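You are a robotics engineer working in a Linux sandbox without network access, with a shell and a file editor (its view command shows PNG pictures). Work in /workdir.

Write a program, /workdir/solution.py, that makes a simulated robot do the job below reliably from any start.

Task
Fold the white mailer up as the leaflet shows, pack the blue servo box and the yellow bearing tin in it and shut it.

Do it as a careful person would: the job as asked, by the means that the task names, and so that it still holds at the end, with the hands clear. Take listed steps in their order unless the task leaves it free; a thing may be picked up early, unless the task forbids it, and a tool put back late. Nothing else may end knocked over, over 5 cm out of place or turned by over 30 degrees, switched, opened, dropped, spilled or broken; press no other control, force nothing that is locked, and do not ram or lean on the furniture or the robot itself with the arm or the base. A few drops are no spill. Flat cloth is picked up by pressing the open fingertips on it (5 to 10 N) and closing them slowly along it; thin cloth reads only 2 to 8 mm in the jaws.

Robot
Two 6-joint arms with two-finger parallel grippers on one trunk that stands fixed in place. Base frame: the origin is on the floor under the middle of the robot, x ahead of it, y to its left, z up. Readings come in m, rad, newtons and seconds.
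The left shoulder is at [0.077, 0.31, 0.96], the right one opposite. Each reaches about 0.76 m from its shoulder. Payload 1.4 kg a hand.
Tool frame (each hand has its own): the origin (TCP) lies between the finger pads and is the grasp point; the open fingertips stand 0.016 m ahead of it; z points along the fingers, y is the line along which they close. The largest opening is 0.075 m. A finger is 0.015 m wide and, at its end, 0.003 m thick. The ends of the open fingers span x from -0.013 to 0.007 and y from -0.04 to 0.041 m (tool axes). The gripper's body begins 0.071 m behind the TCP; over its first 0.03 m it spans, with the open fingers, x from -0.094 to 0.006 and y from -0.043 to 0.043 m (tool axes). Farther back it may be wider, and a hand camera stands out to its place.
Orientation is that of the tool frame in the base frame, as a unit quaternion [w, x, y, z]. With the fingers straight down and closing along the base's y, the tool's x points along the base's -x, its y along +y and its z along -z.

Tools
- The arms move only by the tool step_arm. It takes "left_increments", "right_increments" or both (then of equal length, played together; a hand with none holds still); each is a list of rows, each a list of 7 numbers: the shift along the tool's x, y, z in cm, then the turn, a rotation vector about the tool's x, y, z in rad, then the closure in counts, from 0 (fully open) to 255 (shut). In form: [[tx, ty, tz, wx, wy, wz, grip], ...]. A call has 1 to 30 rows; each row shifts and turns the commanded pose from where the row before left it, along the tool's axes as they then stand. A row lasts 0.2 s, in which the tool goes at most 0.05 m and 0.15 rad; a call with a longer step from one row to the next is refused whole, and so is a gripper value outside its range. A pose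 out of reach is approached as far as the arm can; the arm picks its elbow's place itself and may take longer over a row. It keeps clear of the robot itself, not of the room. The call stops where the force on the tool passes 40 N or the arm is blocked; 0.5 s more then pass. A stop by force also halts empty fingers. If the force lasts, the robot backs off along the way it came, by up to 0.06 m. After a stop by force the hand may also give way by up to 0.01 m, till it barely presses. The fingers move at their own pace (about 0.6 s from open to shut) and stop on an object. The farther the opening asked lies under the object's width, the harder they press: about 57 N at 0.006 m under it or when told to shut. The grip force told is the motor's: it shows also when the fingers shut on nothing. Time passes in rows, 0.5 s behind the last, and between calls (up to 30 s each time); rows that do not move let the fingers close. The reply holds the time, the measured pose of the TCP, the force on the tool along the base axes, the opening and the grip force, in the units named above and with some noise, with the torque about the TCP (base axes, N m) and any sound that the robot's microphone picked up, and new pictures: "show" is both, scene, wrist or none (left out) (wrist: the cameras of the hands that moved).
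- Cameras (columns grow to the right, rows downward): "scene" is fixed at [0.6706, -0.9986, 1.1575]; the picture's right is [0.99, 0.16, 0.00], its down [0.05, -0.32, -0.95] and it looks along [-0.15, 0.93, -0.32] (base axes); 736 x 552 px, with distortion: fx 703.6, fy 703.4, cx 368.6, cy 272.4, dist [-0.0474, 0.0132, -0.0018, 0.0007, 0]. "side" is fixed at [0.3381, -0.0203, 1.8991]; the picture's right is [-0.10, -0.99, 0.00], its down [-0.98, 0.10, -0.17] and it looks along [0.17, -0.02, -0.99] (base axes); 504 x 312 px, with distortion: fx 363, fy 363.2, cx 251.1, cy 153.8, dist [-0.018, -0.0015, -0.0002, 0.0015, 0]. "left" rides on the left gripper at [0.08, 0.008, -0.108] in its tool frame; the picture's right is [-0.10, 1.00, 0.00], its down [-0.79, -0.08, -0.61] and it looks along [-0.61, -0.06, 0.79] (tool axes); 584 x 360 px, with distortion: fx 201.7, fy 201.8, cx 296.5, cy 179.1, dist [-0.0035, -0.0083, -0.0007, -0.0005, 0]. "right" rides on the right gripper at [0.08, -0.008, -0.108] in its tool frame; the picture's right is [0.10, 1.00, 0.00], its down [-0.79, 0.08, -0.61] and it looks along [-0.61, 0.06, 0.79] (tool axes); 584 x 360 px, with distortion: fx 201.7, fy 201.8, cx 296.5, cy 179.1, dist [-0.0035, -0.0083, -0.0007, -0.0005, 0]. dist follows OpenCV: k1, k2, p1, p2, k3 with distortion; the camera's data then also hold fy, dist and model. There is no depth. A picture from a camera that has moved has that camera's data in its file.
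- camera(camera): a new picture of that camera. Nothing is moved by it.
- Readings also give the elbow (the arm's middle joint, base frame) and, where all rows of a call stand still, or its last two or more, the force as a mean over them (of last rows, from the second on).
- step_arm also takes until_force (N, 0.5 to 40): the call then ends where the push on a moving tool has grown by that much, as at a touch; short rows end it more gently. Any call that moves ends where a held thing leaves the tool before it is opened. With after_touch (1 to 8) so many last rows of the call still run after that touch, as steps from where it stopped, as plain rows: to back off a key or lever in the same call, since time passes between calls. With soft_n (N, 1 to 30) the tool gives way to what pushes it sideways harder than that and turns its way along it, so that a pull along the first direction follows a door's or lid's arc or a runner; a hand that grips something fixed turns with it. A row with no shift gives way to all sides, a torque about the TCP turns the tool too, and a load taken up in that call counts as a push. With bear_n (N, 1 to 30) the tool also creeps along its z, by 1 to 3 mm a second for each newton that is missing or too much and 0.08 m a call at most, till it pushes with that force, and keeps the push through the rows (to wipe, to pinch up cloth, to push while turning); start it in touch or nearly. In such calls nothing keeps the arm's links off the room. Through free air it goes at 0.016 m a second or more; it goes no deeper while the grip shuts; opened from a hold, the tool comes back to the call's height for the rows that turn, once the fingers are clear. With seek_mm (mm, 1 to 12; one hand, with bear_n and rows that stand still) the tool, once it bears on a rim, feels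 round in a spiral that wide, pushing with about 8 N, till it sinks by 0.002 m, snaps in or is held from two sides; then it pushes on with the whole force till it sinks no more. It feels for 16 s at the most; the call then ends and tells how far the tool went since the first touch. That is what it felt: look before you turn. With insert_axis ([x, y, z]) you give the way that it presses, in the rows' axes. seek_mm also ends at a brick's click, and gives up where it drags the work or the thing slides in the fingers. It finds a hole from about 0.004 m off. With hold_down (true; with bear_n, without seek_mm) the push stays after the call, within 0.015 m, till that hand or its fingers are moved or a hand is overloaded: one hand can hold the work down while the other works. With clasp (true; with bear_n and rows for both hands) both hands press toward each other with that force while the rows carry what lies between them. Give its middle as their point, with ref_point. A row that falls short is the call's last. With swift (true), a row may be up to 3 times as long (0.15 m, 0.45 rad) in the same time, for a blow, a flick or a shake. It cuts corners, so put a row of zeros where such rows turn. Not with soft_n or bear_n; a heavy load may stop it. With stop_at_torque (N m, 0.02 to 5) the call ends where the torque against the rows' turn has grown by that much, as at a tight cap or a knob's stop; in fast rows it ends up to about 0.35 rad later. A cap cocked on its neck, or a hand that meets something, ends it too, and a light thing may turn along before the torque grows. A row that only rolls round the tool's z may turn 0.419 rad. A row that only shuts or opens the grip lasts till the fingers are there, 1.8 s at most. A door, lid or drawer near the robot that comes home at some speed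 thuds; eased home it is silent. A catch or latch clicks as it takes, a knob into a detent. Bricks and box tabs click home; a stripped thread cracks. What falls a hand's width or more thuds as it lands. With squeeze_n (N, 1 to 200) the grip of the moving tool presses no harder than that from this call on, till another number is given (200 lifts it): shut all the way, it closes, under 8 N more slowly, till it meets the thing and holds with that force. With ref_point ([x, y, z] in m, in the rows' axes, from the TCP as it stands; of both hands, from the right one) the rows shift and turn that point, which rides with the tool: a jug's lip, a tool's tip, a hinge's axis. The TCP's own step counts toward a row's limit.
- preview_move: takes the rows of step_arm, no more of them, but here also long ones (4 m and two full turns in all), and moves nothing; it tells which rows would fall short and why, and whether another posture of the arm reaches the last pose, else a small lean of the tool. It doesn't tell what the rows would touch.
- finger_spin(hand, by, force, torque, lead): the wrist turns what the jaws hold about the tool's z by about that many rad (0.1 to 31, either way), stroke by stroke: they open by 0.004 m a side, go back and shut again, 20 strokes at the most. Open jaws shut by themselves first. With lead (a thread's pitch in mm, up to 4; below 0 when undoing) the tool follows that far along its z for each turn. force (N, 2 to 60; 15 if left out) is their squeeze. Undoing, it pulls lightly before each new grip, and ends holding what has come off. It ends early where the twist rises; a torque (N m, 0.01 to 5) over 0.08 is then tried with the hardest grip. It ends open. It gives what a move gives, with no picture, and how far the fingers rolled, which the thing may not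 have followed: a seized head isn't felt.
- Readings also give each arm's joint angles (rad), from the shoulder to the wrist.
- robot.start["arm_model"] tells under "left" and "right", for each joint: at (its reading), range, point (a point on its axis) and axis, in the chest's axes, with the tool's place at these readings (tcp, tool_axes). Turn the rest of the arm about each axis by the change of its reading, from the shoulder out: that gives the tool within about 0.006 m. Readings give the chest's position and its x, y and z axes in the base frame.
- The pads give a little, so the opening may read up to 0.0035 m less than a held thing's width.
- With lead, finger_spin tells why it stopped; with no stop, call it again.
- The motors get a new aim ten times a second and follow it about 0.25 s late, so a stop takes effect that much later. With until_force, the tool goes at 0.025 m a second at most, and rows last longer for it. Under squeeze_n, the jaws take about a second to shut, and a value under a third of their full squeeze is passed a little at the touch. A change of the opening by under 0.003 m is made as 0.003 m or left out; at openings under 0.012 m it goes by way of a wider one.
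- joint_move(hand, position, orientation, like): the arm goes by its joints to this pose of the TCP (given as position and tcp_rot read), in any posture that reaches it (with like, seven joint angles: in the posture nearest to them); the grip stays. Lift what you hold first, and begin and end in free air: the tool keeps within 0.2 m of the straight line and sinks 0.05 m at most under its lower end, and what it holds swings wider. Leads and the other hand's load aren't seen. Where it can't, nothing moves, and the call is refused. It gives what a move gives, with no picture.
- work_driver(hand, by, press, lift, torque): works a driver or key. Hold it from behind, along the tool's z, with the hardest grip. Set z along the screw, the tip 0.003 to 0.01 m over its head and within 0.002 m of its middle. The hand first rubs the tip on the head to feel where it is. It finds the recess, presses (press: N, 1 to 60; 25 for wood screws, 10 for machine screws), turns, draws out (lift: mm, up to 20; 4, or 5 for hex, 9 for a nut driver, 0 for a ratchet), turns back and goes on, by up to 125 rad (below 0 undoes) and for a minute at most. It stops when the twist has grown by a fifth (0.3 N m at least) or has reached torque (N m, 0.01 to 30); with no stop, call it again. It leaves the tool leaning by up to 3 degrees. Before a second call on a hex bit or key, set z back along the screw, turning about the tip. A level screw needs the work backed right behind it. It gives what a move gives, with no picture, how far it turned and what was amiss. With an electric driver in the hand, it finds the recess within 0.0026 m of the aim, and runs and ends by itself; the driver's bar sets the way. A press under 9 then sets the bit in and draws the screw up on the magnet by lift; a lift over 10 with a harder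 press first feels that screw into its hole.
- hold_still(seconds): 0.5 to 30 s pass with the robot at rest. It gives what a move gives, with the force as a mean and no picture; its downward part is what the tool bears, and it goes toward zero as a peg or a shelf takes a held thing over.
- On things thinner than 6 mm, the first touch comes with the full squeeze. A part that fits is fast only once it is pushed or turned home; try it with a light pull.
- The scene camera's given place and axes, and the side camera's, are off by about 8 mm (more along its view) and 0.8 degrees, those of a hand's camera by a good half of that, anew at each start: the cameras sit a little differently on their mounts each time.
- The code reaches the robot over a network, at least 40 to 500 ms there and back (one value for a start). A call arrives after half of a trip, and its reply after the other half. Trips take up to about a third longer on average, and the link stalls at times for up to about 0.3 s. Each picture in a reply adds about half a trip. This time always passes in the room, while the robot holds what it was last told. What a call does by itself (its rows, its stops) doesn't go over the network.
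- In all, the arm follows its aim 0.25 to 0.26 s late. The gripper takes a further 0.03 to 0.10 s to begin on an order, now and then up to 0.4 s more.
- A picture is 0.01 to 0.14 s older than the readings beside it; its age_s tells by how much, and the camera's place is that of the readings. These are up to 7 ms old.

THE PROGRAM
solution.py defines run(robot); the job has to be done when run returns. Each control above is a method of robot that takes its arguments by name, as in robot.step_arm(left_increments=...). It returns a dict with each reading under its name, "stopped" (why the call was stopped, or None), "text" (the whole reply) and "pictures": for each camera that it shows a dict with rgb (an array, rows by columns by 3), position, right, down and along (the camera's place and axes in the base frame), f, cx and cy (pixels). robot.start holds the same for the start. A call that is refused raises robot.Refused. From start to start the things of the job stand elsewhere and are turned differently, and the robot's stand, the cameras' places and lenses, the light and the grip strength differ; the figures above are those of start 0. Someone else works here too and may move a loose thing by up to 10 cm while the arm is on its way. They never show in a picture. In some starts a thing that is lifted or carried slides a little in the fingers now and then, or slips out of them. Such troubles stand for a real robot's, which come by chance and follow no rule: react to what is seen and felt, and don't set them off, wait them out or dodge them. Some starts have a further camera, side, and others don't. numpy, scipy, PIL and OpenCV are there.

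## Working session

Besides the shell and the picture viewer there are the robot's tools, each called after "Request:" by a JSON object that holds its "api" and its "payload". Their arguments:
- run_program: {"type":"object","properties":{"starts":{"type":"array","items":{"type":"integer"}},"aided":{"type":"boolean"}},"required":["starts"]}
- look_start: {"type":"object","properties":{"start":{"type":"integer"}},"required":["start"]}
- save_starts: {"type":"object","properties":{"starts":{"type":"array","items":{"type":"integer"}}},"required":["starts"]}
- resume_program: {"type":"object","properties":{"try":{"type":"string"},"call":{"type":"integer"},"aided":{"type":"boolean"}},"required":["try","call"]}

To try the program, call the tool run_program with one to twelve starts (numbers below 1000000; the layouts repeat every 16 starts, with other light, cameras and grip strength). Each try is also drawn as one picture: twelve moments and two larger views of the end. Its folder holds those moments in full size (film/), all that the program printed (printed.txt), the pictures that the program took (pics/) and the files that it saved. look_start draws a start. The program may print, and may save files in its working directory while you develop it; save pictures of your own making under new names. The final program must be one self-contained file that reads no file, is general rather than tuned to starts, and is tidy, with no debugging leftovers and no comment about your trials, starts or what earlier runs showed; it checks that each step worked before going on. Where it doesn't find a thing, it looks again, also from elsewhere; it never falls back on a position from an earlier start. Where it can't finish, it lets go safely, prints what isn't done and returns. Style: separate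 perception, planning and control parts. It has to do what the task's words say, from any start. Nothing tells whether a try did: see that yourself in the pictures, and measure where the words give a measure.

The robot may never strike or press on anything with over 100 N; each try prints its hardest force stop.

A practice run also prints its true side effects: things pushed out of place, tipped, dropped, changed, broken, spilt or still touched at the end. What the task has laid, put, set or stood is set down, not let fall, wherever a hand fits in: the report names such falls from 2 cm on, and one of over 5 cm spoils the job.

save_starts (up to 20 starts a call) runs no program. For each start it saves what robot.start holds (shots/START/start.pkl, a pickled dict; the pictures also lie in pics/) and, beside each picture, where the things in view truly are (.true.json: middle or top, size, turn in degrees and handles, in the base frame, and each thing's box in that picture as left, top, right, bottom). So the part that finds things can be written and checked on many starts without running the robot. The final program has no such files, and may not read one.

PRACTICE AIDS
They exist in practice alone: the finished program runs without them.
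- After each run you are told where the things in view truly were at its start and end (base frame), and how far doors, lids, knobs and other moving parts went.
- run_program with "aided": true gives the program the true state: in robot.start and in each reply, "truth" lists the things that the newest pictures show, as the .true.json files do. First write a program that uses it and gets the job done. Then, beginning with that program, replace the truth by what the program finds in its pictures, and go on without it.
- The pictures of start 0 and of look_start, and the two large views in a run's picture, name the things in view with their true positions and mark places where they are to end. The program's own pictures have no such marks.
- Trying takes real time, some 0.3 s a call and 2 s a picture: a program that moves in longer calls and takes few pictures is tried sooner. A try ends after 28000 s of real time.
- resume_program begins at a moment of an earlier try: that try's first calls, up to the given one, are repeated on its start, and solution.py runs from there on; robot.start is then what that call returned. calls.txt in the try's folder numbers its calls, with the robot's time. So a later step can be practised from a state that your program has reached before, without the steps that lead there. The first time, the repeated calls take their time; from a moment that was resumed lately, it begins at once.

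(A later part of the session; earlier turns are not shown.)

```bash
cd /workdir; cat src/40_perception.py src/50_planning.py
```

```text
# ======================================================================================
# Perception
# ======================================================================================

class View:
    """A picture with its lens and the camera's pose (x right, y down, z along)."""

    def __init__(self, picture):
        self.rgb = np.ascontiguousarray(picture["rgb"])
        u, _, v = np.linalg.svd(np.array([picture[k] for k in ("right", "down", "along")], float).T)
        self.pose = pose(picture["position"], u @ v)
        self.focal = np.array([picture["f"], picture.get("fy", picture["f"])], float)
        self.centre = np.array([picture["cx"], picture["cy"]], float)
        self.distortion = np.array(picture.get("dist", np.zeros(5)), float)
        self.size = np.array(self.rgb.shape[1::-1])
        colour = self.rgb.astype(np.float32)
        self.grey = gaussian_filter(colour.mean(2), 0.7)
        self.blue = gaussian_filter(np.log(colour[..., 2] + 15), 0.7)
        self.paleness = gaussian_filter(np.log((colour[..., 2] + 8) / (colour[..., 0] + 8)), 1.0)
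        dark = (self.grey < 0.42 * np.percentile(self.grey, 85)).astype(np.uint8)
        self.dark = cv2.morphologyEx(dark, cv2.MORPH_OPEN, np.ones((5, 5), np.uint8))

    def project(self, points, camera=None):
        """Pixels of points; those behind the camera land far outside the picture."""
        camera = self.pose if camera is None else camera
        local = (points - camera[:3, 3]) @ camera[:3, :3]
        depth = np.maximum(local[..., 2], 1e-4)
        x, y = local[..., 0] / depth, local[..., 1] / depth
        k1, k2, p1, p2, k3 = self.distortion
        r2 = np.minimum(x * x + y * y, 1.2 * ((self.size / 2 / self.focal)**2).sum())
        scale = 1 + r2 * (k1 + r2 * (k2 + r2 * k3))
        xc, yc = np.clip(x, -2, 2), np.clip(y, -2, 2)
        bent = np.stack([x * scale + 2 * p1 * xc * yc + p2 * (r2 + 2 * xc * xc),
                         y * scale + p1 * (r2 + 2 * yc * yc) + 2 * p2 * xc * yc], -1)
        return bent * self.focal + self.centre

    def inside(self, pixels, border=3):
        return ((pixels > border) & (pixels < self.size - 1 - border)).all(-1)

    def rays(self, pixels):
        lens = np.array([[self.focal[0], 0, self.centre[0]], [0, self.focal[1], self.centre[1]],
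                         [0, 0, 1]])
        flat = cv2.undistortPoints(np.asarray(pixels, float).reshape(-1, 1, 2), lens,
                                   self.distortion).reshape(-1, 2)
        return np.column_stack([flat, np.ones(len(flat))]) @ self.pose[:3, :3].T

    def on_plane(self, pixels, z):
        rays, eye = self.rays(pixels), self.pose[:3, 3]
        return eye + rays * ((z - eye[2]) / np.minimum(rays[:, 2], -1e-3))[:, None]


def sample(image, pixels, order=1):
    return map_coordinates(image, [pixels[..., 1], pixels[..., 0]], order=order, mode="nearest")


def search_blank(views, near=None):
    """The flat blank's rough place on the table by its shape, and how well it matches."""
    cell, half = 0.004, 75
    centre, reach = ((0.42, 0.0), (80, 110)) if near is None else (near[:2, 3], (36, 36))
    xs, ys = (c + cell * np.arange(-r - half, r + half + 1) for c, r in zip(centre, reach))
    table = np.stack([*np.meshgrid(xs, ys), np.full((len(ys), len(xs)), TABLE_Z + BOARD)], -1)
    evidence = np.zeros(table.shape[:2], np.float32)
    for view in views:
        pixels = view.project(table)
        seen = view.inside(pixels) & (sample(view.dark, pixels, 0) == 0)
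        pale = sample(view.paleness, pixels)
        if seen.sum() > 500:
            wood = np.percentile(pale[seen], 25)
            white = max(np.percentile(pale[seen], 97), wood + 0.2)
            evidence += seen * np.clip((pale - (wood + white) / 2) * 3 / (white - wood), -1, 1)
    evidence = np.clip(evidence, -1, 1).astype(np.float32)
    x, y = np.meshgrid(*[cell * np.arange(-half, half + 1)] * 2)
    mask = blank_mask(x, y).astype(np.float32)
    template = (2 * mask - 1) * np.abs(mask - gaussian_filter(mask, 4))
    template /= np.abs(template).sum()
    yaws = np.arange(-180, 180, 3.0) if near is None else deg(yaw_of(near)) + np.arange(-45, 46, 1.5)
    best = (-1.0, None)
    for yaw in yaws:
        turn = cv2.getRotationMatrix2D((half, half), -yaw, 1)
        scores = cv2.matchTemplate(evidence, cv2.warpAffine(template, turn, template.shape),
                                   cv2.TM_CCORR)
        _, score, _, (i, j) = cv2.minMaxLoc(scores)
        if score > best[0]:
            best = (score, on_table(xs[i + half], ys[j + half], rad(yaw)))
    return best[1], best[0]


RIM, RIM_NORMALS = blank_rim()


def strongest_step(steps, offsets):
    """For each row of a filter's answers the place of its peak, between samples, and its height."""
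    k = np.clip(steps.argmax(1), 1, len(offsets) - 2)
    a, b, c = (steps[np.arange(len(k)), k + d] for d in (-1, 0, 1))
    fraction = np.clip(0.5 * (a - c) / np.minimum(a - 2 * b + c, -1e-9), -1, 1)
    return offsets[k] + fraction * (offsets[1] - offsets[0]), b


class Sighting:
    """A camera's pose in the flat blank's frame, fitted to the rim in one picture."""

    def __init__(self, view, blank):
        start, shift = inverse(blank) @ view.pose, np.zeros(6)
        hidden = cv2.dilate(view.dark, np.ones((7, 7), np.uint8))
        along = np.cross([0, 0, 1], RIM_NORMALS)

        def camera(v):
            return pose(start[:3, 3] + v[:3], rot_exp(v[3:]) @ start[:3, :3])

        self.count = 0
        for radius in (14, 10, 7, 5, 3, 3):
            pixels = view.project(RIM, camera(shift))
            tangent = view.project(RIM + 0.001 * along, camera(shift)) - pixels
            normal = np.column_stack([-tangent[:, 1], tangent[:, 0]])
            normal /= np.linalg.norm(normal, axis=1)[:, None] + 1e-9
            offsets = np.arange(-radius - 0.5, radius + 0.6, 0.5)
            profile = sample(view.paleness if radius > 5 else view.blue,
                             pixels[:, None] + offsets[None, :, None] * normal[:, None])
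            offset, height = strongest_step(profile[:, :-2] - profile[:, 2:], offsets[1:-1])
            found = pixels + offset[:, None] * normal
            use = (height > 0.035) & view.inside(found) & (sample(hidden, found, 0) == 0)
            if use.sum() < 40:
                return

            def misfit(v):
                off = ((view.project(RIM[use], camera(v)) - found[use]) * normal[use]).sum(1)
                return np.concatenate([off, 20 * v[:3], 4 * v[3:]])

            fit = least_squares(misfit, shift, loss="cauchy", f_scale=max(0.5, radius / 5),
                                x_scale=0.01, max_nfev=12)
            shift = fit.x
        close = np.abs(fit.fun[:-6]) < 0.8
        if close.mean() > 0.7:
            self.count = close.sum()
        self.camera = camera(shift)
        self.covariance = 0.35 * np.linalg.inv(fit.jac.T @ fit.jac)

    def misfit(self, camera, slack=0.0):
        """How far another pose of the camera lies from the sighting, in standard deviations."""
        off = np.concatenate([camera[:3, 3] - self.camera[:3, 3],
                              rot_log(camera[:3, :3] @ self.camera[:3, :3].T)])
        spread = self.covariance + np.diag([0.0004 + slack] * 3 + [0.0015 + 3 * slack] * 3)**2
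        return np.linalg.solve(np.linalg.cholesky(spread), off)


FINGERTIP_CORNERS = np.array([mm(6.0, -38.8, 14.0), mm(6.0, 38.8, 14.0)])


def find_fingertips(views, seat):
    """The pixels of the open fingertips, which stay dark in all pictures of a hand's camera."""
    brightest = np.max([v.rgb.mean(2) / np.percentile(v.grey, 85) for v in views], 0)
    found = []
    for u, v in views[0].project(FINGERTIP_CORNERS, seat).astype(int) - 20:
        window = cv2.resize(brightest[v:v + 48, u:u + 41].astype(np.float32), None, fx=5, fy=5,
                            interpolation=cv2.INTER_CUBIC)
        level = (np.percentile(window[-50:], 8) + np.median(window[:60])) / 2
        count, labels, stats, _ = cv2.connectedComponentsWithStats((window < level).astype(np.uint8))
        rows, columns = np.nonzero(labels == 1 + stats[1:, 4].argmax()) if count > 1 else ([0], [0])
        top = np.min(rows)
        if top < 3:
            return None
        found.append([u + (columns[rows < top + 8].mean() + 0.5) / 5 - 0.5, v + top / 5 - 0.5])
    return np.array(found)


def calibrate(arms, records, fingertips, places):
    """Fit the arms' errors and the blank's places to the sightings of the flat blank.

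    A record is (hand, joints, heading, sighting, index into places). Returns the places
    and each record's misfit.
    """
    loads = [weight_load(hand, q) for hand, q, *_ in records]

    def unpack(x):
        for k, hand in enumerate(HANDS):
            arms[hand].errors = x[36 * k:36 * k + 36].reshape(6, 6) * ArmModel.SPREAD
        return [on_table(*v) for v in 0.01 * x[72:].reshape(-1, 3)]

    def sighting_misfits(x):
        blanks = unpack(x)
        seats = {hand: arms[hand].camera_in_tool() for hand in HANDS}
        return [seen.misfit(inverse(blanks[k]) @ arms[hand].tool(q, heading, load) @ seats[hand])
                for (hand, q, heading, seen, k), load in zip(records, loads)]

    def misfit(x):
        parts = sighting_misfits(x)
        for hand, (view, pixels) in fingertips.items():
            seat = arms[hand].camera_in_tool()
            parts.append((view.project(FINGERTIP_CORNERS, seat) - pixels).ravel() / 0.25)
        off = np.concatenate(parts)
        return np.concatenate([off / (1 + (off / 4)**2)**0.25, x[:72]])

    start = np.concatenate([(arms[hand].errors / ArmModel.SPREAD).ravel() for hand in HANDS]
                           + [100 * np.array([*T[:2, 3], yaw_of(T)]) for T in places])
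    x = least_squares(misfit, start, max_nfev=10, ftol=1e-4).x
    return unpack(x), [np.linalg.norm(m) for m in sighting_misfits(x)]


# ======================================================================================
# Planning
# ======================================================================================

class Way:
    """A point on a hand's way: its true pose, opening (m) and the push (N) it is to give.

    The step is the longest row (m) on the leg that leads there; rest is rows spent there.
    """

    FREE = 0.03

    def __init__(self, tool, opening=None, push=(0, 0, 0), step=FREE, rest=0):
        self.tool, self.opening, self.push = tool, opening, np.asarray(push, float)
        self.step, self.rest = step, rest


UP = np.array([0.0, 0.0, 1.0])
HAND_CORNERS = np.array([mm(x, y, z) for xs, ys, zs in (((105,), (-20, 20), (-96, -129)),
                                                        ((-94, 8), (-48, 48), (-54, -84)),
                                                        ((-74, -14), (-28, 28), (-120, -160, -200)))
                         for x in xs for y in ys for z in zs])
SHELF_X, SHELF_Z = 0.16, 0.905


def leaning(bearing, lean, roll=0):
    """Tool axes with the fingers leaning toward a bearing; unrolled, the camera trails (degrees)."""
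    return rot_z(rad(bearing)) @ rot_y(-rad(lean)) @ DOWN @ rot_z(rad(roll))


def tip_at(point, R):
    """The tool's pose with the middle of the fingertips at a point."""
    return pose(point - R @ TIP, R)


def tip_drop(R, opening=0.0):
    """How far the fingertips' lowest corner lies under their middle."""
    return 0.0063 * abs(R[2, 0]) + (0.004 + opening / 2) * abs(R[2, 1])


def ease(arm, tools):
    """How freely an arm takes these poses: from 1 on, clear of its joints' ends and the trunk."""
    worst = np.inf
    for tool in tools:
        tool = getattr(tool, "tool", tool)
        corners = apply(tool, HAND_CORNERS)
        body = np.maximum(corners[:, 0] - SHELF_X, corners[:, 2] - SHELF_Z).min()
        worst = min(worst, joint_room(arm.joints(tool)) / 0.08, body / 0.025)
        if worst < 0:
            break
    return worst


def first_free(arm, plans):
    """The first of these ways that the arm takes freely, else the freest; and its ease."""
    best = (None, -np.inf)
    for plan in plans:
        score = ease(arm, plan)
        if score > best[1]:
            best = (plan, score)
        if score >= 1:
            break
    return best


# Nooks in the flat blank's rim: a fingertip's place in them, the way out, how well they hold it.
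NOOKS = [(mm(side * x, y, 0), unit([side * out_x, out_y, 0]), cone) for side in (1, -1)
         for x, y, out_x, out_y, cone in ((154, 63, 1, 1, 70), (154, -63, 1, -1, 70),
                                          (110, 121, 1, 0.3, 65), (90, 227, 1, 0.8, 60))]
NOOKS.append((mm(0, -116, 0), unit([0, -1, 0]), 38))
CAGES = [(a, b) for a in NOOKS for b in NOOKS if a is not b
         and unit(a[0] - b[0]) @ a[1] > np.cos(rad(a[2])) and unit(b[0] - a[0]) @ b[1] > np.cos(rad(b[2]))]


def cage_way(start, end, nook, opposite, R):
    """A fingertip goes down into a nook of the blank, takes it along and leaves it."""
    blanks = [blend(start, end, t) for t in np.linspace(0, 1, 7)]
    spots = np.array([apply(T, nook[0]) for T in blanks]) + UP * tip_drop(R)
    inward = np.array([T[:3, :3] @ unit(opposite[0] - nook[0]) for T in blanks])
    onward = np.gradient(spots, axis=0)
    onward /= np.linalg.norm(onward, axis=1)[:, None] + 0.002
    beside = spots[0] + 0.015 * start[:3, :3] @ nook[1]
    leave = 0.007 * end[:3, :3] @ nook[1]

    def at(spot, push=(0, 0, 0), **pace):
        return Way(tip_at(spot, R), 0, push, **pace)

    return [at(beside + 0.06 * UP), at(beside + 0.025 * UP), at(beside, -2 * UP, step=0.008, rest=1),
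            at(spots[0], 2.6 * inward[0] - 2 * UP, step=0.006, rest=1),
            *[at(spots[k], inward[k] + 1.6 * onward[k] - 2 * UP, step=0.012) for k in range(7)],
            at(spots[-1], inward[-1] - 2 * UP, rest=1),
            at(spots[-1] + leave + 0.002 * UP, step=0.004),
            at(spots[-1] + 2 * leave + 0.06 * UP, step=0.02)]


def plan_slide(arms, blank, goal, table_edge):
    """Ways for both hands that slide the blank as far toward a goal as one stroke can."""
    turn = gap(blank, goal)[1]
    for part in np.array([1, 0.7, 0.5, 0.3, 0.15]) * min(1, rad(65) / (turn + 1e-9)):
        end, choices = blend(blank, goal, part), []
        for cage in CAGES:
            spots = np.array([apply(blend(blank, end, t), [nook[0] for nook in cage]) for t in (0, 0.5, 1)])
            if spots[..., 0].min() < table_edge + 0.022 or (spots[:, 0, 1] - spots[:, 1, 1]).min() < 0.14:
                continue
            ways, cost = {}, sum(70 - nook[2] for nook in cage) / 200 + 0.05 * unit(cage[0][1] + cage[1][1] + UP)[1]**2
            for hand, nook, opposite, spot in zip(HANDS, cage, cage[::-1], spots[1]):
                bearing = deg(np.arctan2(*(spot - arm_root(hand))[1::-1]))
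                ways[hand], score = first_free(arms[hand], (
                    cage_way(blank, end, nook, opposite, leaning(bearing, lean, roll * SIDE[hand]))
                    for lean in (0, 7, 14, 20) for roll in (0, 45, -45, 80, -80)))
                cost += 1 + ways[hand][0].tool[2, 2] if score >= 1 else np.inf
            choices.append((cost, ways))
        if choices and min(cost for cost, _ in choices) < np.inf:
            return min(choices, key=lambda choice: choice[0])[1], end
    raise Unfinished("the blank lies where the hands cannot slide it")


def pinch_way(crease, along, width, tilt, flip, turn=48, press=13, behind=0.004):
    """One finger holds the blank down behind a crease while the other takes the flap's edge up.

    Returns the way down, the pinch and the way off.
    """
    opening = min(width + behind + 0.008, OPENING)
    R = rot_x(rad(-2.5)) @ rot_y(rad(tilt)) @ rot_z(np.pi * flip) @ DOWN
    down = tip_at(np.array([along, opening / 2 - behind, BOARD / 2 + 0.0063 * abs(R[2, 0])]), R)
    pivot = np.array([0, -behind - 0.004, BOARD])

    def at(height, turn, jaws, force, inward=0.0, **pace):
        turned = pose(pivot + UP * height) @ pose(R=rot_x(rad(turn))) @ pose(-pivot - [0, inward, 0])
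        return Way(crease @ turned @ down, jaws, -force * UP, **pace)

    shut, bite = width - 0.02, (opening - width - behind) / 2
    return ([at(0.06, 0, opening, 0), at(0.025, 0, opening, 0), at(0, 0, opening, 1, step=0.008),
             at(0, 0, opening, press, rest=1)],
            [at(0, 0, shut, press, bite, rest=4), at(0, turn, shut, press, bite, step=0.012)],
            [at(0, turn, OPENING, 3, step=0.02, rest=2), at(0.03, turn, OPENING, 0, step=0.02),
             at(0.07, turn / 2, OPENING, 0)])


def hold_way(box, spot, R, press=12):
    """A shut hand comes down on a flat panel and presses it to the table; and its way back."""
    R = box[:3, :3] @ R
    point = apply(box, mm(*spot, 3)) + UP * tip_drop(R)

    def at(height, force=0, **pace):
        return Way(tip_at(point + height * UP, R), 0, -force * UP, **pace)

    return ([at(0.08), at(0.025), at(0, 1, step=0.008), at(0, press, rest=1)],
            [at(0, 1), at(0.012, step=0.008), at(0.08)])


def round_crease(crease, along, radius, angle, behind):
    """A point behind a flap that stands at an angle (mm, degrees)."""
    return apply(crease, mm(along, 0, 1.5) + rot_x(rad(angle)) @ mm(0, radius, -behind))
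```

```bash
cd /workdir; cat src/60_control.py src/70_survey.py dev/harness.py dev/mk dev/lg dev/core.py
```

```text
# ======================================================================================
# Control
# ======================================================================================

def read_pose(reply, hand):
    w, x, y, z = reply[f"{hand}_tcp_rot"]
    return pose(reply[f"{hand}_position"], Rotation.from_quat([x, y, z, w]).as_matrix())


class Hands:
    """Moves both hands in true poses, making up for the joints' errors and friction."""

    ROWS_PER_CALL = 30

    def __init__(self, robot):
        self.robot, self.reply = robot, robot.start
        self.cameras = list(robot.start["pictures"])
        self.arms, self.command, self.goal, self.aim, self.heading = {}, {}, {}, {}, {}
        for hand in HANDS:
            tool = read_pose(self.reply, hand)
            seat = inverse(tool) @ View(robot.start["pictures"][hand]).pose
            self.arms[hand] = ArmModel(hand, seat)
            self.command[hand] = tool
            self.goal[hand] = Way(tool, self.reply[f"{hand}_gripper_width"])
            self.aim[hand], self.heading[hand] = self.joints(hand), np.zeros(6)
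        self.friction = {hand: JOINT_FRICTION.copy() for hand in HANDS}
        self.fixed = {}

    def joints(self, hand):
        return backward(hand, read_pose(self.reply, hand))

    def tool(self, hand):
        """Where the hand truly is."""
        q = self.joints(hand)
        flex = JOINT_FLEX * joint_load(hand, q, self.goal[hand].push)
        return self.arms[hand].tool(q - flex, self.heading[hand])

    def width(self, hand):
        return self.reply[f"{hand}_gripper_width"]

    def recalibrated(self):
        """Restate the hands' goals after their models have changed."""
        for hand in HANDS:
            self.goal[hand].tool = self.arms[hand].tool(self.aim[hand], self.heading[hand])

    def look(self, camera):
        view = View(self.robot.camera(camera=camera)["pictures"][camera])
        if camera in HANDS:
            view.pose = self.tool(camera) @ self.arms[camera].camera_in_tool()
        elif camera in self.fixed:
            view.pose = self.fixed[camera]
        return view

    def _rows(self, hand, way):
        """The increments that take the command to one point of a way."""
        arm = self.arms[hand]
        q = arm.joints(way.tool, self.heading[hand])
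        if joint_room(q) < -0.02:
            raise Unfinished(f"the {hand} hand cannot reach {np.round(way.tool[:3, 3], 3)}")
        self.heading[hand] = np.clip(self.heading[hand] + (q - self.aim[hand]) / 0.002, -1, 1)
        self.aim[hand], self.goal[hand] = q, way
        lead = self.friction[hand] * self.heading[hand]
        lead += joint_load(hand, q, way.push) * (1 / JOINT_STIFFNESS + JOINT_FLEX)
        return self._row_to(hand, q + lead)

    def _row_to(self, hand, q):
        target = forward(hand, np.clip(q, JOINT_LOW + 0.003, JOINT_HIGH - 0.003))
        step = inverse(self.command[hand]) @ target
        shift, turn = step[:3, 3], rot_log(step[:3, :3])
        part = min(1, 0.048 / (np.linalg.norm(shift) + 1e-9), 0.145 / (np.linalg.norm(turn) + 1e-9))
        self.command[hand] = self.command[hand] @ nudge(part * np.concatenate([shift, turn]))
        closure = int(round(255 * np.clip(1 - self.goal[hand].opening / OPENING, 0, 1)))
        return [*map(float, 100 * part * shift), *map(float, part * turn), closure]

    def _send(self, rows, **options):
        self.reply = self.robot.step_arm(**{f"{h}_increments": r for h, r in rows.items()}, **options)
        if self.reply["stopped"] or "out of reach" in self.reply["text"]:
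            for hand in HANDS if self.reply["stopped"] else rows:
                self.command[hand] = read_pose(self.reply, hand)
                self.aim[hand], self.heading[hand] = self.joints(hand), np.zeros(6)
                self.goal[hand] = Way(self.tool(hand), self.goal[hand].opening)
            return False
        return True

    def move(self, ways, carrying=False, **options):
        """Take the hands along their ways together; false if the robot stopped short.

        ways: {hand: a pose, a Way or a list of them}. Unless the hand is carrying something,
        it goes on when card slips from between its fingers.
        """
        ways = {h: [w if isinstance(w, Way) else Way(w) for w in (v if isinstance(v, list) else [v])]
                for h, v in ways.items()}
        dense = self._fill_in(ways)
        for hand, way in dense.items():
            for point in way:
                if not self.arms[hand].reaches(point.tool, -0.02):
                    raise Unfinished(f"the {hand} hand cannot reach {np.round(point.tool[:3, 3], 3)}")
        while left := len(next(iter(dense.values()))):
            done, resting = min(left, self.ROWS_PER_CALL), dict(self.goal)
            rows = {hand: [self._rows(hand, point) for point in way[:done]] for hand, way in dense.items()}
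            if not self._send(rows, **options):
                slip = re.search(r"row (\d+).*left the tool", self.reply["text"])
                if carrying or not slip:
                    return False
                done = int(slip[1])
                dense = {hand: dense[hand] + dense[hand][-1:] if hand in dense else [resting[hand]] * (left + 1)
                         for hand in HANDS}
            dense = {hand: way[done:] for hand, way in dense.items()}
        return True

    def _fill_in(self, ways):
        """The ways with one point for each row."""
        dense = {hand: [self.goal[hand]] for hand in ways}
        for k in range(max(map(len, ways.values()))):
            legs = {h: (dense[h][-1], v[k] if k < len(v) else dense[h][-1]) for h, v in ways.items()}
            paths = {hand: self._path(hand, *leg) for hand, leg in legs.items()}
            count = max(self._row_count(paths[hand], *leg) for hand, leg in legs.items())
            rest = max(v[k].rest for v in ways.values() if k < len(v))
            for hand, (a, b) in legs.items():
                opening = a.opening if b.opening is None else b.opening
                dense[hand] += [Way(paths[hand](t), opening, a.push + t * (b.push - a.push))
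                                for t in [*(np.arange(1, count + 1) / count)] + [1] * rest]
        return {hand: way[1:] for hand, way in dense.items()}

    def _path(self, hand, a, b):
        """The poses along a leg: straight where it is slow, else evenly by the joints."""
        if b.step < Way.FREE:
            return lambda t: blend(a.tool, b.tool, t)
        first, last = backward(hand, a.tool), backward(hand, b.tool)
        return lambda t: b.tool if t == 1 else forward(hand, first + t * (last - first))

    @staticmethod
    def _row_count(path, a, b):
        tools = [path(t) for t in np.linspace(0, 1, 5)]
        shift, turn = 4 * np.max([gap(*pair) for pair in zip(tools, tools[1:])], 0)
        rows = max(shift / b.step, turn / min(0.125, 6 * b.step), np.linalg.norm(b.push - a.push) / 6)
        return max(1, int(np.ceil(rows - 1e-3)))

def park_pose(hand):
    return pose((0.25, -0.40 * SIDE[hand], 0.96), DOWN)


def survey_poses(hand, blank, count, start):
    """Varied poses from which a hand's camera sees the blank, each reachable from the last."""
    chance = np.random.default_rng(0)
    middle = apply(blank, mm(0, 30, 0))
    poses, last = [], start
    for _ in range(20000):
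        p = middle + [chance.uniform(-0.13, 0.08), chance.uniform(-0.13, 0.13), chance.uniform(0.06, 0.16)]
        bearing = np.arctan2(*(p - arm_root(hand))[1::-1])
        lean, swing = chance.uniform(-45, 20), chance.uniform(-45, 45)
        roll = chance.uniform(20, 95) * (-1)**len(poses)
        tool = pose(p, rot_z(bearing) @ rot_y(rad(lean)) @ rot_x(rad(swing)) @ rot_z(rad(roll)) @ DOWN)
        eye, sight = apply(tool, mm(80, 0, -108)), tool[:3, :3] @ [-0.45, 0, 0.89]
        spot = eye + sight * (TABLE_Z - eye[2]) / min(sight[2], -0.1)
        low = apply(tool, [mm(-95, -70, -55), mm(-95, 70, -55), mm(100, 0, -110)])[:, 2].min()
        if sight[2] > -0.7 or np.linalg.norm(spot - middle) > 0.08 or low < TABLE_Z + 0.06 or p[0] > 0.52:
            continue
        if all(joint_room(backward(hand, blend(last, tool, t))) > 0.08 for t in np.linspace(0.1, 1, 10)):
            poses.append(tool)
            last = tool
            if len(poses) == count:
                break
    return poses


def survey(hands):
    """Find the flat blank and learn from it where hands and cameras truly are."""
    hands.move({hand: Way(park_pose(hand), OPENING) for hand in HANDS})
    fixed = {name: hands.look(name) for name in hands.cameras if name not in HANDS}
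    blank, _ = search_blank(fixed.values())
    records, fingertips = [], {}
    for hand in HANDS:
        views, lags = [], []
        hover = pose((0.33, -0.2 * SIDE[hand], 0.9), DOWN)
        hands.move({hand: hover})
        for tool in survey_poses(hand, blank, 8, hover):
            hands.move({hand: Way(tool, rest=1)})
            view = hands.look(hand)
            seen = Sighting(view, search_blank([view], blank)[0])
            views.append(view)
            if seen.count:
                records.append((hand, hands.joints(hand), hands.heading[hand].copy(), seen, 0))
            lags.append((backward(hand, hands.command[hand]) - hands.joints(hand)) * hands.heading[hand])
        hands.friction[hand] = (np.median(lags, 0) + JOINT_FRICTION) / 2
        note("friction", hand, np.round(deg(np.median(lags, 0)), 2), np.round(deg(np.std(lags, 0)), 2))
        fingertips[hand] = (views[0], find_fingertips(views, hands.arms[hand].seat))
        hands.move({hand: [hover, park_pose(hand)]})
    (blank,), misfits = calibrate(hands.arms, records, fingertips, [blank])
    note("misfits", np.round(misfits, 1))
    hands.recalibrated()
    for name, view in fixed.items():
        seen = Sighting(view, search_blank([view])[0])
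        if seen.count:
            hands.fixed[name] = blank @ seen.camera
    return blank


# development only
import pickle,glob,os,time,traceback
np.set_printoptions(precision=4,suppress=True,linewidth=170)
_LOG=open('log.txt','w');SHOTS=[]
def note(*a): print(*a,file=_LOG,flush=True)
SHORT=lambda n:''.join(w[0] for w in n.replace('white mailer ','').split()).upper()
class Spy:
    def __init__(s,robot): s.r=robot;s.start=robot.start;s.n=0;s.Refused=robot.Refused;s.last=robot.start;s.truth={};s.tag='';s._tr(robot.start)
    def _tr(s,r):
        t=r.get('truth')
        if isinstance(t,dict): t=t['things']
        s.fresh={x['name']:x for x in t or []};s.truth.update(s.fresh)
    def __getattr__(s,name):
        f=getattr(s.r,name)
        def g(**k):
            r=f(**k);s.n+=1;s._tr(r)
            if 'time_s' in r: s.last=r
            extra=[l for l in r['text'].split('\n') if l and not any(l.startswith(k) for k in('left_','right_','chest','time_s','left joints allow','right joints allow','taken','stops so far'))]
            if extra or r['stopped']: note('  #%d'%s.n,*[e.split('(the readings')[0].split('; the comm')[0] for e in extra or [r['stopped']]])
            return r
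        return g
_look=Hands.look
def _look2(self,camera,tag=None):
    v=_look(self,camera);sp=self.robot
    SHOTS.append(dict(tag=f'{camera} {sp.tag if tag is None else tag} #{sp.n}',cam=camera,pic=dict(rgb=v.rgb,position=v.pose[:3,3],right=v.pose[:3,0],down=v.pose[:3,1],along=v.pose[:3,2],f=v.focal[0],fy=v.focal[1],cx=v.centre[0],cy=v.centre[1],dist=v.distortion),truth=dict(sp.fresh),tools={h:self.tool(h) for h in HANDS},widths={h:self.width(h) for h in HANDS},joints={h:self.joints(h) for h in HANDS},W=getattr(self,'W',None)))
    return v
Hands.look=_look2
def true_frame(sp):
    m=sp.truth['white mailer'];return on_table(*m['centre'][:2],rad(m['yaw']))
def angles(sp,only=None):
    m=sp.truth.get('white mailer')
    if not m: return ''
    return ' '.join(f'{SHORT(n)}={t["now"]:.0f}' for n,t in sorted(sp.fresh.items()) if 'now' in t and (SHORT(n) in only.split() if only else abs(t['now'])>0.5))+f' @{m["centre"][0]*1000:.0f},{m["centre"][1]*1000:.0f},{m["yaw"]:.0f}'+(f' tilt {m["tilt"]}' if m.get('tilt') else '')
def checkpoint(hands,name,**state):
    sp=hands.robot;d={k:v for k,v in hands.__dict__.items() if k not in('robot','reply')}
    d['arms']={h:(a.seat,a.errors) for h,a in hands.arms.items()};d['goal']={h:w.__dict__ for h,w in hands.goal.items()}
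    r=sp.hold_still(seconds=0.5);hands.reply=r
    pickle.dump(dict(h=d,state=state,n=sp.n,truth=sp.truth,name=name,key=(r['time_s'],r['left_position'],r['right_position'])),open(f'ck_{name}.pkl','wb'));note(f'CHECKPOINT {name} call {sp.n}')
def restore(sp):
    r=sp.start
    if r['time_s']==0: return None,None,None
    best=None
    for f in glob.glob('/workdir/runs/*/ck_*.pkl'):
        c=pickle.load(open(f,'rb'));k=c['key'];e=abs(k[0]-r['time_s'])*0.001+np.abs(np.r_[k[1],k[2]]-np.r_[r['left_position'],r['right_position']]).sum()-1e-14*os.path.getmtime(f)
        if best is None or e<best[0]: best=(e,c,f)
    e,c,f=best;note('resumed',f,round(e,4))
    h=Hands.__new__(Hands);h.__dict__.update(c['h']);h.robot=sp;h.reply=r;sp.n=c['n'];sp.truth={**c['truth'],**sp.truth}
    for k in HANDS:
        a=ArmModel(k,h.arms[k][0]);a.errors=h.arms[k][1];h.arms[k]=a;h.goal[k]=Way(**h.goal[k])
    return h,c['name'],c['state']
def run(robot):
    sp=Spy(robot);t=time.time()
    try: main(sp)
    except Exception: note(traceback.format_exc()[-900:])
    finally:
        note('calls',sp.n,'real',round(time.time()-t));pickle.dump(SHOTS,open('shots.pkl','wb'))
#!/bin/bash
# dev/mk experiment.py : build a development solution.py
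cd /workdir; cat src/[0-9]*.py dev/harness.py dev/xlib.py $1 > solution.py; python3 -m py_compile solution.py
#!/bin/bash
d=$(ls -d /workdir/runs/* | sort -V | tail -1); sed 's/  */ /g;s/\[ /[/g' $d/log.txt | cut -c1-${1:-200}
import glob
for _f in sorted(glob.glob('/workdir/src/[0-9]*.py')): exec(compile(open(_f).read(),_f,'exec'))
np.set_printoptions(precision=4,suppress=True,linewidth=170)
```

```bash
cd /workdir; cat dev/xlib.py | head -200
```

```text
def begin(sp):
    hands,name,state=restore(sp)
    if hands is None:
        hands=Hands(sp);B=survey(hands)
        if sp.truth: hands.W=B@inverse(true_frame(sp));note('world shift',np.round((B-true_frame(sp))[:2,3]*1000,1),round(deg(yaw_of(hands.W)),1))
        checkpoint(hands,'survey',B=B);return hands,'survey',dict(B=B)
    return hands,name,state
def at(B,p,R,tip=TIP): return B@pose(mm(*p)-R@tip,R)
def where(hands,h,B,tip=TIP): return np.round(apply(inverse(B)@hands.tool(h),tip)*1000,1)
def att(toward,t,roll=0): return rot_z(rad(toward))@rot_y(-rad(t))@DOWN@rot_z(rad(roll))
def tilted(toward,t): return att(toward,t)[:,2]
def truthB(hands): return hands.W@true_frame(hands.robot)
def now(sp,n): return sp.truth['white mailer '+n]['now']
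def status(hands,B,tag,*hs):
    note(tag,*[f"{h[0]}{where(hands,h,B)} w{hands.width(h)*1000:.0f}/{hands.reply[h+'_gripper_force']:.0f} F{np.round(B[:3,:3].T@hands.reply[h+'_contact_force']).astype(int)}" for h in hs],angles(hands.robot))
def lowest(R,w=0):
    "how far the fingertips' lowest corner lies under their middle (mm)"
    return 6.3*abs(R[2,0])+(4+w*500)*abs(R[2,1])

def cage(hands,A,C,nooks,press=2.0,mu=0.8,step=0.012,squeeze=1.0):
    T=np.linspace(0,1,7);P={h:np.array([apply(blend(A,C,t),mm(*nooks[h],0)) for t in T]) for h in HANDS};ways={}
    for h in HANDS:
        s=SIDE[h];R=attitude([0,0,-1],[-.5,-s,0]);I=P[OTHER[h]]-P[h];I/=np.linalg.norm(I,axis=1)[:,None]
        D=np.gradient(P[h],axis=0);D/=np.linalg.norm(D,axis=1)[:,None];dn=np.array([0,0,-press])
        out=A[:3,:3]@np.r_[np.sign(nooks[h]),0]*.009
        def W(p,f=(0,0,0),**k): return Way(pose(p-R@TIP,R),0,f,**k)
        ways[h]=[[W(P[h][0]+out+[0,0,.06]),W(P[h][0]+out+[0,0,.025]),W(P[h][0]+out,dn,step=.008,rest=1)],
                 [W(P[h][0],dn+I[0]*(squeeze+mu*press),step=.006,rest=1)],
                 [W(P[h][k],dn+I[k]*squeeze+D[k]*mu*press,step=step) for k in range(7)]+[W(P[h][6],dn+I[6]*squeeze,rest=1)],
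                 [W(P[h][6]-.006*I[6]+[0,0,.002],step=.004),W(P[h][6]-.01*I[6]+[0,0,.05],step=.02)]]
    for k in range(4):
        hands.move({h:ways[h][k] for h in HANDS})
        if k<3: status(hands,(A,A,C)[k],'cage',*HANDS)
    note('wanted',np.round((inverse(hands.W)@C)[:2,3]*1000),round(deg(yaw_of(inverse(hands.W)@C))),'got',angles(hands.robot))
def W(B,p,R,opening=0,push=(0,0,0),**k): return Way(tip_at(apply(B,mm(*p)),B[:3,:3]@R),opening,B[:3,:3]@np.array(push,float),**k)
def polar(name,along,r,th,off,ang={}): return round_crease(crease_frame(name,{k:rad(v) for k,v in ang.items()}),along,r,th,off)*1000
def flat(x): return [x] if isinstance(x,Way) else [w for y in x for w in flat(y)]
def lift(hands,h,n,al,wd,wait=4,**k):
    sp=hands.robot;only=' '.join(SHORT(k) for k in CREASES if k.startswith(n) or 'top' in n and k==h+' inner wall')
    for attempt in range(4):
        C=truthB(hands)@crease_frame(n)
        for t,flip in((t,f) for t in sorted(range(-45,46,5),key=abs) for f in((0,1) if h=='left' else (1,0))):
            on,bite,off=w=pinch_way(C,al,wd,t,flip,**k)
            if ease(hands.arms[h],flat(w))>=1: break
        ok=hands.move({h:on}) and hands.move({h:bite},squeeze_n=9)
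        held=ok and hands.width(h)>wd-.014 and hands.reply[h+'_gripper_force']>3
        note(n,t,flip,held,where(hands,h,C),round(hands.width(h)*1000,1),hands.reply[h+'_gripper_force'],angles(sp,only))
        if held: sp.hold_still(seconds=wait)
        hands.move({h:off if ok else on[0]});note('  ',angles(sp,only))
        if held: break
def ang(sp): return {k:sp.truth['white mailer '+k]['now'] for k in CREASES if 'white mailer '+k in sp.truth}
def sweep(B,n,A,al,th,r,off,att,f=0,rad_f=0,**k):
    C=crease_frame(n,{k:rad(v) for k,v in A.items()})
    return W(B,round_crease(C,al,r,th,off)*1000,leaning(*att),0,C[:3,:3]@rot_x(rad(th))@[0,-rad_f,f],**{'step':.012,**k})
def seen(hands,h,B,n,A,tag,only):
    p=where(hands,h,B@crease_frame(n,{k:rad(v) for k,v in A.items()}));note(tag,'al%.0f r%.0f th%.0f'%(p[0],np.hypot(p[1],p[2]-1.5),deg(np.arctan2(p[2]-1.5,p[1]))%360),angles(hands.robot,only))
def up(w,d=.05,v=UP,**k): return Way(pose(d*np.asarray(v))@w.tool,w.opening,**k)
def roll_way(B,h,y=-15,tilt=22):
    s=SIDE[h];C=B@crease_frame(h+' outer wall');out=[]
    def at(I,lean,gap,f=(0,0),t=tilt,**k):
        R=rot_x(rad(-lean))@rot_y(rad(t*s))@rot_z(np.pi*(s>0))@DOWN
        mid=mm(-s*y,*I)+rot_x(rad(-lean))@mm(0,gap/2,0)
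        return Way(C@tip_at(mid,R),gap/1000,C[:3,:3]@np.r_[0,f],**{'step':.012,**k})
    def P(r,a): return np.array([r*np.cos(rad(a)),r*np.sin(rad(a))])
    enter=[at((145,70),50,0,t=0,step=.03),at((142,28),50,0,t=0,step=.03),at((138,9),50,0,t=0,step=.008)]
    rise=[at((105,9),50,0,(-.5,0),t=0,step=.008)]+[at(P(103,a)+[0,1.5],55,g,P(.8,a+90),t=t,step=.015) for a,g,t in((20,0,5),(40,0,10),(60,20,15),(80,45,20),(97,60,22))]
    over=[]
    for psi,oz in((130,38),(155,36),(180,35),(205,32),(230,27),(250,23)):
        I=np.array([-3.5,61])+P(41,psi)+P(3,psi-90);d=np.array([2.5,oz])-I
        over.append(at(I,min(55,deg(np.arctan2(-d[1],d[0]))),np.hypot(*d),P(1.2,psi+90)*[0,1] if psi>150 else P(1,psi+90),step=.008))
    home=at((-3.5,22),0,0,(0,-1),rest=5)
    return enter,rise,over,home,[at((-3.5-15,22),0,30,rest=3),at((-3.5-15,85),0,30,step=.02)]
def jaws(B,h,mid,lean,gap,f=(0,0),y=-15,t=22,**k):
    s=SIDE[h];C=B@crease_frame(h+' outer wall');R=rot_x(rad(-lean))@rot_y(rad(t*s))@rot_z(np.pi*(s>0))@DOWN
    return Way(C@tip_at(mm(-s*y,*mid),R),gap/1000,C[:3,:3]@np.r_[0,f],**{'step':.008,**k})
def score_way(crease, along, width, tilt, flip, turn=48, press=18, opening=OPENING, drag=.006,inward=0):
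    R=rot_y(rad(tilt))@rot_z(np.pi*flip)@DOWN
    low=.0063*abs(R[2,0])
    def at(edge,turn,height=0,push=(0,0),jaws=opening,about=0,**pace):
        # turned about the outer finger's tip (about=0) or the inner one's
        tool=tip_at(np.array([along,edge-opening/2,low+(BOARD if about else 0)]),R)
        pivot=np.array([0,edge-about*(opening+.004),BOARD if about else 0])
        return Way(crease@pose(pivot+UP*height)@pose(R=rot_x(rad(turn)))@pose(-pivot)@tool,jaws,crease[:3,:3]@np.r_[0,push],**pace)
    a,b=width+.010,width-drag
    on=[at(a,-8,.06),at(a,-8,.025),at(a,-8,0,(0,-1.5),step=.008,rest=1),at(b,-8,0,(-1.2,-1.2),step=.004,rest=1)]
    down=[at(b,-2.3,0,(-.5,-3),step=.004),at(b,-1.5,0,(0,-press),about=1,rest=1)]
    shut=width-.02
    bite=[at(b,-1.5,0,(0,-press),shut,1,rest=3)]+[at(b,t,0,(-inward,-press),shut,1,step=.012) for t in(3,7,12,18,26,36,turn)]
    off=[at(b,turn,0,(0,-3),OPENING,1,step=.02,rest=2),at(b,turn,.03,(0,0),OPENING,1,step=.02),at(b,turn/2,.07,(0,0),OPENING,1)]
    return on,down,bite,off
def score(hands,h,n,al,wd,wait=4,squeeze=6,**k):
    sp=hands.robot;only=' '.join(SHORT(k) for k in CREASES if k.startswith(n) or 'top' in n and k==h+' inner wall')
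    def st(t): 
        C=truthB(hands)@crease_frame(n);w=hands.width(h);s=np.sign((C[:3,:3].T@hands.tool(h)[:3,1])[1])
        note(' ',t,'A',where(hands,h,C,TIP-[0,s*w/2,0])[1:],'B',where(hands,h,C,TIP+[0,s*w/2,0])[1:],round(w*1000,1),hands.reply[h+'_gripper_force'],np.round(C[:3,:3].T@hands.reply[h+'_contact_force'])[1:],angles(sp,only))
    C=truthB(hands)@crease_frame(n)
    for t,flip in((t,f) for t in sorted(range(-45,46,5),key=abs) for f in((0,1) if h=='left' else (1,0))):
        on,down,bite,off=w=score_way(C,al,wd,t,flip,**k)
        if ease(hands.arms[h],flat(w))>=1: break
    note(n,t,flip)
    hands.move({h:on[:3]},squeeze_n=squeeze);st('land');hands.move({h:on[3:]});st('drag');hands.move({h:down});st('down')
    hands.move({h:bite[0]});st('bite');[(hands.move({h:b}),st('turn')) for b in bite[1:]]
    sp.hold_still(seconds=wait)
    hands.move({h:off});note('  ',angles(sp,only))
def fing(B,h,I,lean,gap,f=(0,0),y=-15,t=22,**k):
    "by the inner finger's tip"
    return jaws(B,h,np.array(I)+gap/2*np.array([np.cos(rad(lean)),-np.sin(rad(lean))]),lean,gap,f,y,t,**k)
def P2(r,a): return np.array([r*np.cos(rad(a)),r*np.sin(rad(a))])
def inner_tip(hands,h,C):
    w=hands.width(h);s=np.sign((C[:3,:3].T@hands.tool(h)[:3,1])[1]);return where(hands,h,C,TIP-[0,s*w/2,0])[1:],where(hands,h,C,TIP+[0,s*w/2,0])[1:]
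def strad(B,h,o,beta,s,gap,c=0,f=(0,0),**k):
    return jaws(B,h,P2(59,o)+[0,1.5]-P2(s,beta)+P2(c,beta-90),90-beta,gap,f,**k)
def chain(B,h,o,t,i,r=42,d=45,f=(0,0),off=(0,0),top=57,**k):
    O=P2(r,o)+[0,1.5]+P2(2+off[0],o-90);I=P2(59,o)+[0,1.5]+P2(6.9,o+t)+P2(d,o+t+i)+P2(2+off[1],o+t+i-90)
    v=O-I;lean=deg(np.arctan2(-v[1],v[0]))
    return fing(B,h,I,min(lean,top),min(np.hypot(*v),72),f,**k)
def mir(h,b,l,r): return (b,l,r) if h=='left' else (180-b,l,-r)
def holder(hands,h,B,spot,at,f):
    "designed for the right hand"
    s=SIDE[h];return hold_way(B,(s*spot[0],spot[1]),leaning(*mir(OTHER[h],*at)),f)
def back_wall(hands):
    sp=hands.robot;B=truthB(hands);L='left';n='back wall'
    on,off=hold_way(B,(70,-5),leaning(150,38,-90),14)
    def P(th,x,o,lean,f=1.2,fx=0,**k):
        return W(B,polar('back wall',x,124,th,o),leaning(10-10*min(th/60,1),lean,-85),0,f*rot_x(rad(th))@UP+[fx,0,0],**{'step':.012,**k})
    R=leaning(10,52,-85)
    def st(t): p=where(hands,'left',B);note(t,p,round(deg(np.arctan2(p[2]-1.5,p[1]-56.5))),angles(sp,'BW L LLW ROW LBE RBE'))
    hands.move({L:[W(B,(-165,180,70),R),W(B,(-160,180,30),R),W(B,(-155,180,10),R,step=.008),W(B,(-155,180,10),R,rest=1)],'right':on})
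    hands.move({L:[W(B,(-102,180,10),R,0,(1,0,0),step=.008),P(12,-98,0,56,fx=1),P(30,-96,0,65,fx=1),P(46,-96,0,68,fx=1)]});st('up')
    sp.hold_still(seconds=2)
    hands.move({L:[P(25,-100,0,65,0),P(7,-105,0,58,0),P(7,-65,0,58,0,fx=.5)]+[P(th,-60,o,l) for th,o,l in((20,6,68),(45,8,70),(70,8,65),(90,8,60),(108,8,60))]});st('108')
    sp.hold_still(seconds=2)
    hands.move({L:[P(th,-60,8,60,0,step=.025) for th in(90,70,50)]});st('back')
    B=truthB(hands);on2,off2=hold_way(B,(145,-20),leaning(172,33,90),15)
    hands.move({'right':off});hands.move({'right':on2})
    hands.move({L:[P(th,-60,8,60) for th in(70,90,110,125,138)]});st('138')
    S=lambda th,r,x,a,f,rf=0,**k:sweep(B,n,{},x,th,r,7,a,f,rf,**k)
    a=(-25,33,10)
    hands.move({L:[S(138,105,-55,(-5,54,-65),1.3,.8),S(138,90,-50,(-10,48,-45),1.5,1),S(138,70,-40,(-18,40,-17),2,1.3),S(138,47,-30,a,3,1.8)]});st('slid')
    hands.move({L:[S(146,47,-30,a,8),S(153,47,-30,a,14,rest=2)]});st('pressed')
    sp.hold_still(seconds=3);st('held')
    hands.move({L:[S(140,47,-30,a,3),S(135,70,-40,(-18,40,-17),1,-.5),S(132,105,-55,(-5,54,-65),.8,-.5)]+[P(th,-60,8,60,0,step=.025) for th in(125,105,85,70)]});st('back')
    hands.move({'right':off2,L:W(B,(-190,120,120),leaning(0,55,-85),step=.025)})
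def front_wall(hands):
    sp=hands.robot;B=truthB(hands);L='left';A={}
    on,off=hold_way(B,(35,20),leaning(165,35,-25),18)
    n='front wall';at=(28,42,20);path=[sweep(B,n,A,40,th,r,o,at,f) for th,r,o,f in((12,74,8,0),(23,55,14,.5),(38,52,13,1.5),(55,50,10,2),(75,49,7,2.3),(95,48,7,2.4),(115,48,7,2.4),(132,47,7,2.4),(146,47,7,8),(153,47,7,14))]
    hands.move({L:[W(B,(-170,-60,120),leaning(10,35,0)),up(path[0],.07),up(path[0],.02),path[0]],'right':on})
    hands.move({L:path[1:]});seen(hands,L,B,n,A,'fw','FW BW LFE');sp.hold_still(seconds=3);seen(hands,L,B,n,A,'held','FW BW LFE')
    hands.move({L:[sweep(B,n,A,40,138,48,7,at,2)]+[sweep(B,n,A,40,th,49,7,at,step=.025) for th in(110,80,70)]});seen(hands,L,B,n,A,'back','FW BW LFE')
    hands.move({L:up(hands.goal[L],.06)})
def ears(hands,h):
    sp=hands.robot;B=truthB(hands);A=ang(sp);s=-SIDE[h];H=h[0].upper();only=f'FW BW {H}FE {H}BE'
    n=h+' front ear';a0=A[n]-22
    path=[sweep(B,n,A,-92*s,th,40,8,mir(h,20-20*np.clip(th/100,0,1),40,0),f) for th,f in((a0,0),(a0+25,.5),(10,.8),(40,.8),(70,.8),(100,.8),(125,.8),(145,1.5))]
    hands.move({h:[up(path[0],.06),*path]});seen(hands,h,B,n,A,'ear',only);sp.hold_still(seconds=3)
    hands.move({h:[sweep(B,n,A,-92*s,th,42,8,mir(h,0,40,0),step=.025) for th in(110,70)]})
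    n=h+' back ear';a0=A[n]-22
    path=[sweep(B,n,A,92*s,th,42,8,mir(h,b,l,-88),f) for th,b,l,f in((a0,0,50,0),(a0+25,0,50,.5),(10,5,50,.8),(40,25,50,.8),(70,40,52,.8),(100,45,56,.8),(125,45,58,.8),(145,45,58,1.5))]
    out=-B[:3,0]*s
    hands.move({h:[W(B,(-170*s,0,90),leaning(*mir(h,0,45,-45))),up(up(path[0],.05,out),.03),up(path[0],.04,out),*path]});seen(hands,h,B,n,A,'ear',only);sp.hold_still(seconds=3)
    hands.move({h:[sweep(B,n,A,92*s,th,42,8,mir(h,40,52,-88),step=.025) for th in(110,70)]+[W(B,(-180*s,-20,100),leaning(*mir(h,20,45,-60)))]});note(angles(sp))
def repush(hands,h):
    sp=hands.robot;B=truthB(hands);A={};s=-SIDE[h]
    at=mir(h,28,42,20);p=[sweep(B,'front wall',A,60*s,th,50,7,at,f) for th,f in((60,0),(80,.6),(95,1))]
    hands.move({h:[W(B,(-130*s,-100,110),leaning(*at)),up(p[0],.05),*p]});note('fw',angles(sp,'FW BW'))
    hands.move({h:[p[1],p[0],up(p[0],.05),W(B,(-190*s,-20,120),leaning(*mir(h,10,50,-50)))]})
    p=[sweep(B,'back wall',A,-65*s,th,124,8,mir(h,0,60,-85),f,step=.02) for th,f in((65,0),(80,.3),(95,.5))];out=W(B,(-190*s,120,110),leaning(*mir(h,0,55,-85)))
    hands.move({h:[out,*p]});note('bw',angles(sp,'FW BW'))
    hands.move({h:[p[1],p[0],out]});note(angles(sp))
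def leave(hands,h,B):
    hands.move({h:[up(hands.goal[h],.012,step=.008),up(hands.goal[h],.09),W(B,(170*SIDE[h],-30,130),leaning(*mir(h,10,30,-30)))]})
def ear_hold(B,h,lean=38):
    s=SIDE[h];R=leaning(*mir(h,0,lean,180));E=lambda z,g,f,**k:W(B,(96*s,0,z),R,g/1000,(0,0,-f),**k)
    return [E(130,72,0),E(85,72,0),E(63,72,1,step=.008),E(62,72,6,rest=1),E(59,60,7,rest=1),E(55,48,8,rest=1),E(52,38,8,rest=2)]
def roll(hands,L,B,finish=True):
    sp=hands.robot;C=B@crease_frame(L+' outer wall');H=L[0].upper()
    def st(t): note(t,*inner_tip(hands,L,C),round(hands.width(L)*1000),hands.reply[L+'_gripper_force'],angles(sp,f'{H}OW {H}WT {H}IW FW BW {H}FE {H}BE'))
    hands.move({L:[fing(B,L,P2(84,52),55,25,P2(.4,140)),fing(B,L,P2(80,68),55,35,P2(.6,160)),fing(B,L,P2(79,82),55,40,(-.8,0))]},squeeze_n=10);st('risen')
    for I,lean,gap,f in(((-3,77),55,44,(-1.5,-.5)),((-9,75),55,42,(-2.5,-2)),((-14,70),50,38,(-2,-3.5)),((-19,64),45,34,(-1,-4))):
        hands.move({L:fing(B,L,I,lean,gap,f)});st(I)
    for s,r,d,f in(((89,80,45),36,22,(0,-2.5)),((89,88,55),33,30,(0,-1.5)),((89,90,70),26,38,(0,-1.2))):
        hands.move({L:chain(B,L,*s,r,d,f)});st(s)
    hands.move({L:jaws(B,L,(-3.5,23),0,0,(0,-3),rest=3)},squeeze_n=10);st('sq10')
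    hands.move({L:jaws(B,L,(-3.5,23),0,0,(0,-3),rest=3)},squeeze_n=30);st('sq30')
    if finish: hands.move({L:roll_way(B,L)[-1]});st('off');hands.look(L)
def E_(B,h,g,f=12,lean=38,**k): return W(B,(96*SIDE[h],0,np.interp(g,(18,38,48,60,72),(47,53,57,61,63))),leaning(*mir(h,0,lean,180)),g/1000,(0,0,-f),**k)
def roll(hands,L,B,finish=True,other=None):
    sp=hands.robot;C=B@crease_frame(L+' outer wall');H=L[0].upper()
    def st(t): note(t,*inner_tip(hands,L,C),round(hands.width(L)*1000),hands.reply[L+'_gripper_force'],angles(sp,f'{H}OW {H}WT {H}IW FW BW {H}FE {H}BE {H}LW'))
    def close(*G):
        if other: hands.move({other:[E_(B,other,g,rest=1) for g in G]});st(f'closed {G[-1]}')
    hands.move({L:[fing(B,L,P2(84,52),55,25,P2(.4,140)),fing(B,L,P2(80,68),55,35,P2(.6,160)),fing(B,L,P2(79,84),55,40,(-.8,0))]},squeeze_n=10);st('risen')
    close(60,48,36,28)
    for I,lean,gap,f in(((-3,77),55,44,(-1.5,-.5)),((-9,75),55,42,(-2.5,-2)),((-14,70),50,38,(-2,-3.5)),((-19,64),45,34,(-1,-4))):
        hands.move({L:fing(B,L,I,lean,gap,f)});st(I)
    close(16)
    for s,r,d,f in(((89,80,45),36,22,(0,-2.5)),((89,88,55),33,30,(0,-1.5)),((89,90,70),26,38,(0,-1.2))):
        hands.move({L:chain(B,L,*s,r,d,f)});st(s)
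    hands.move({L:jaws(B,L,(-3.5,23),0,0,(0,-3),rest=3)},squeeze_n=10);st('sq10')
```

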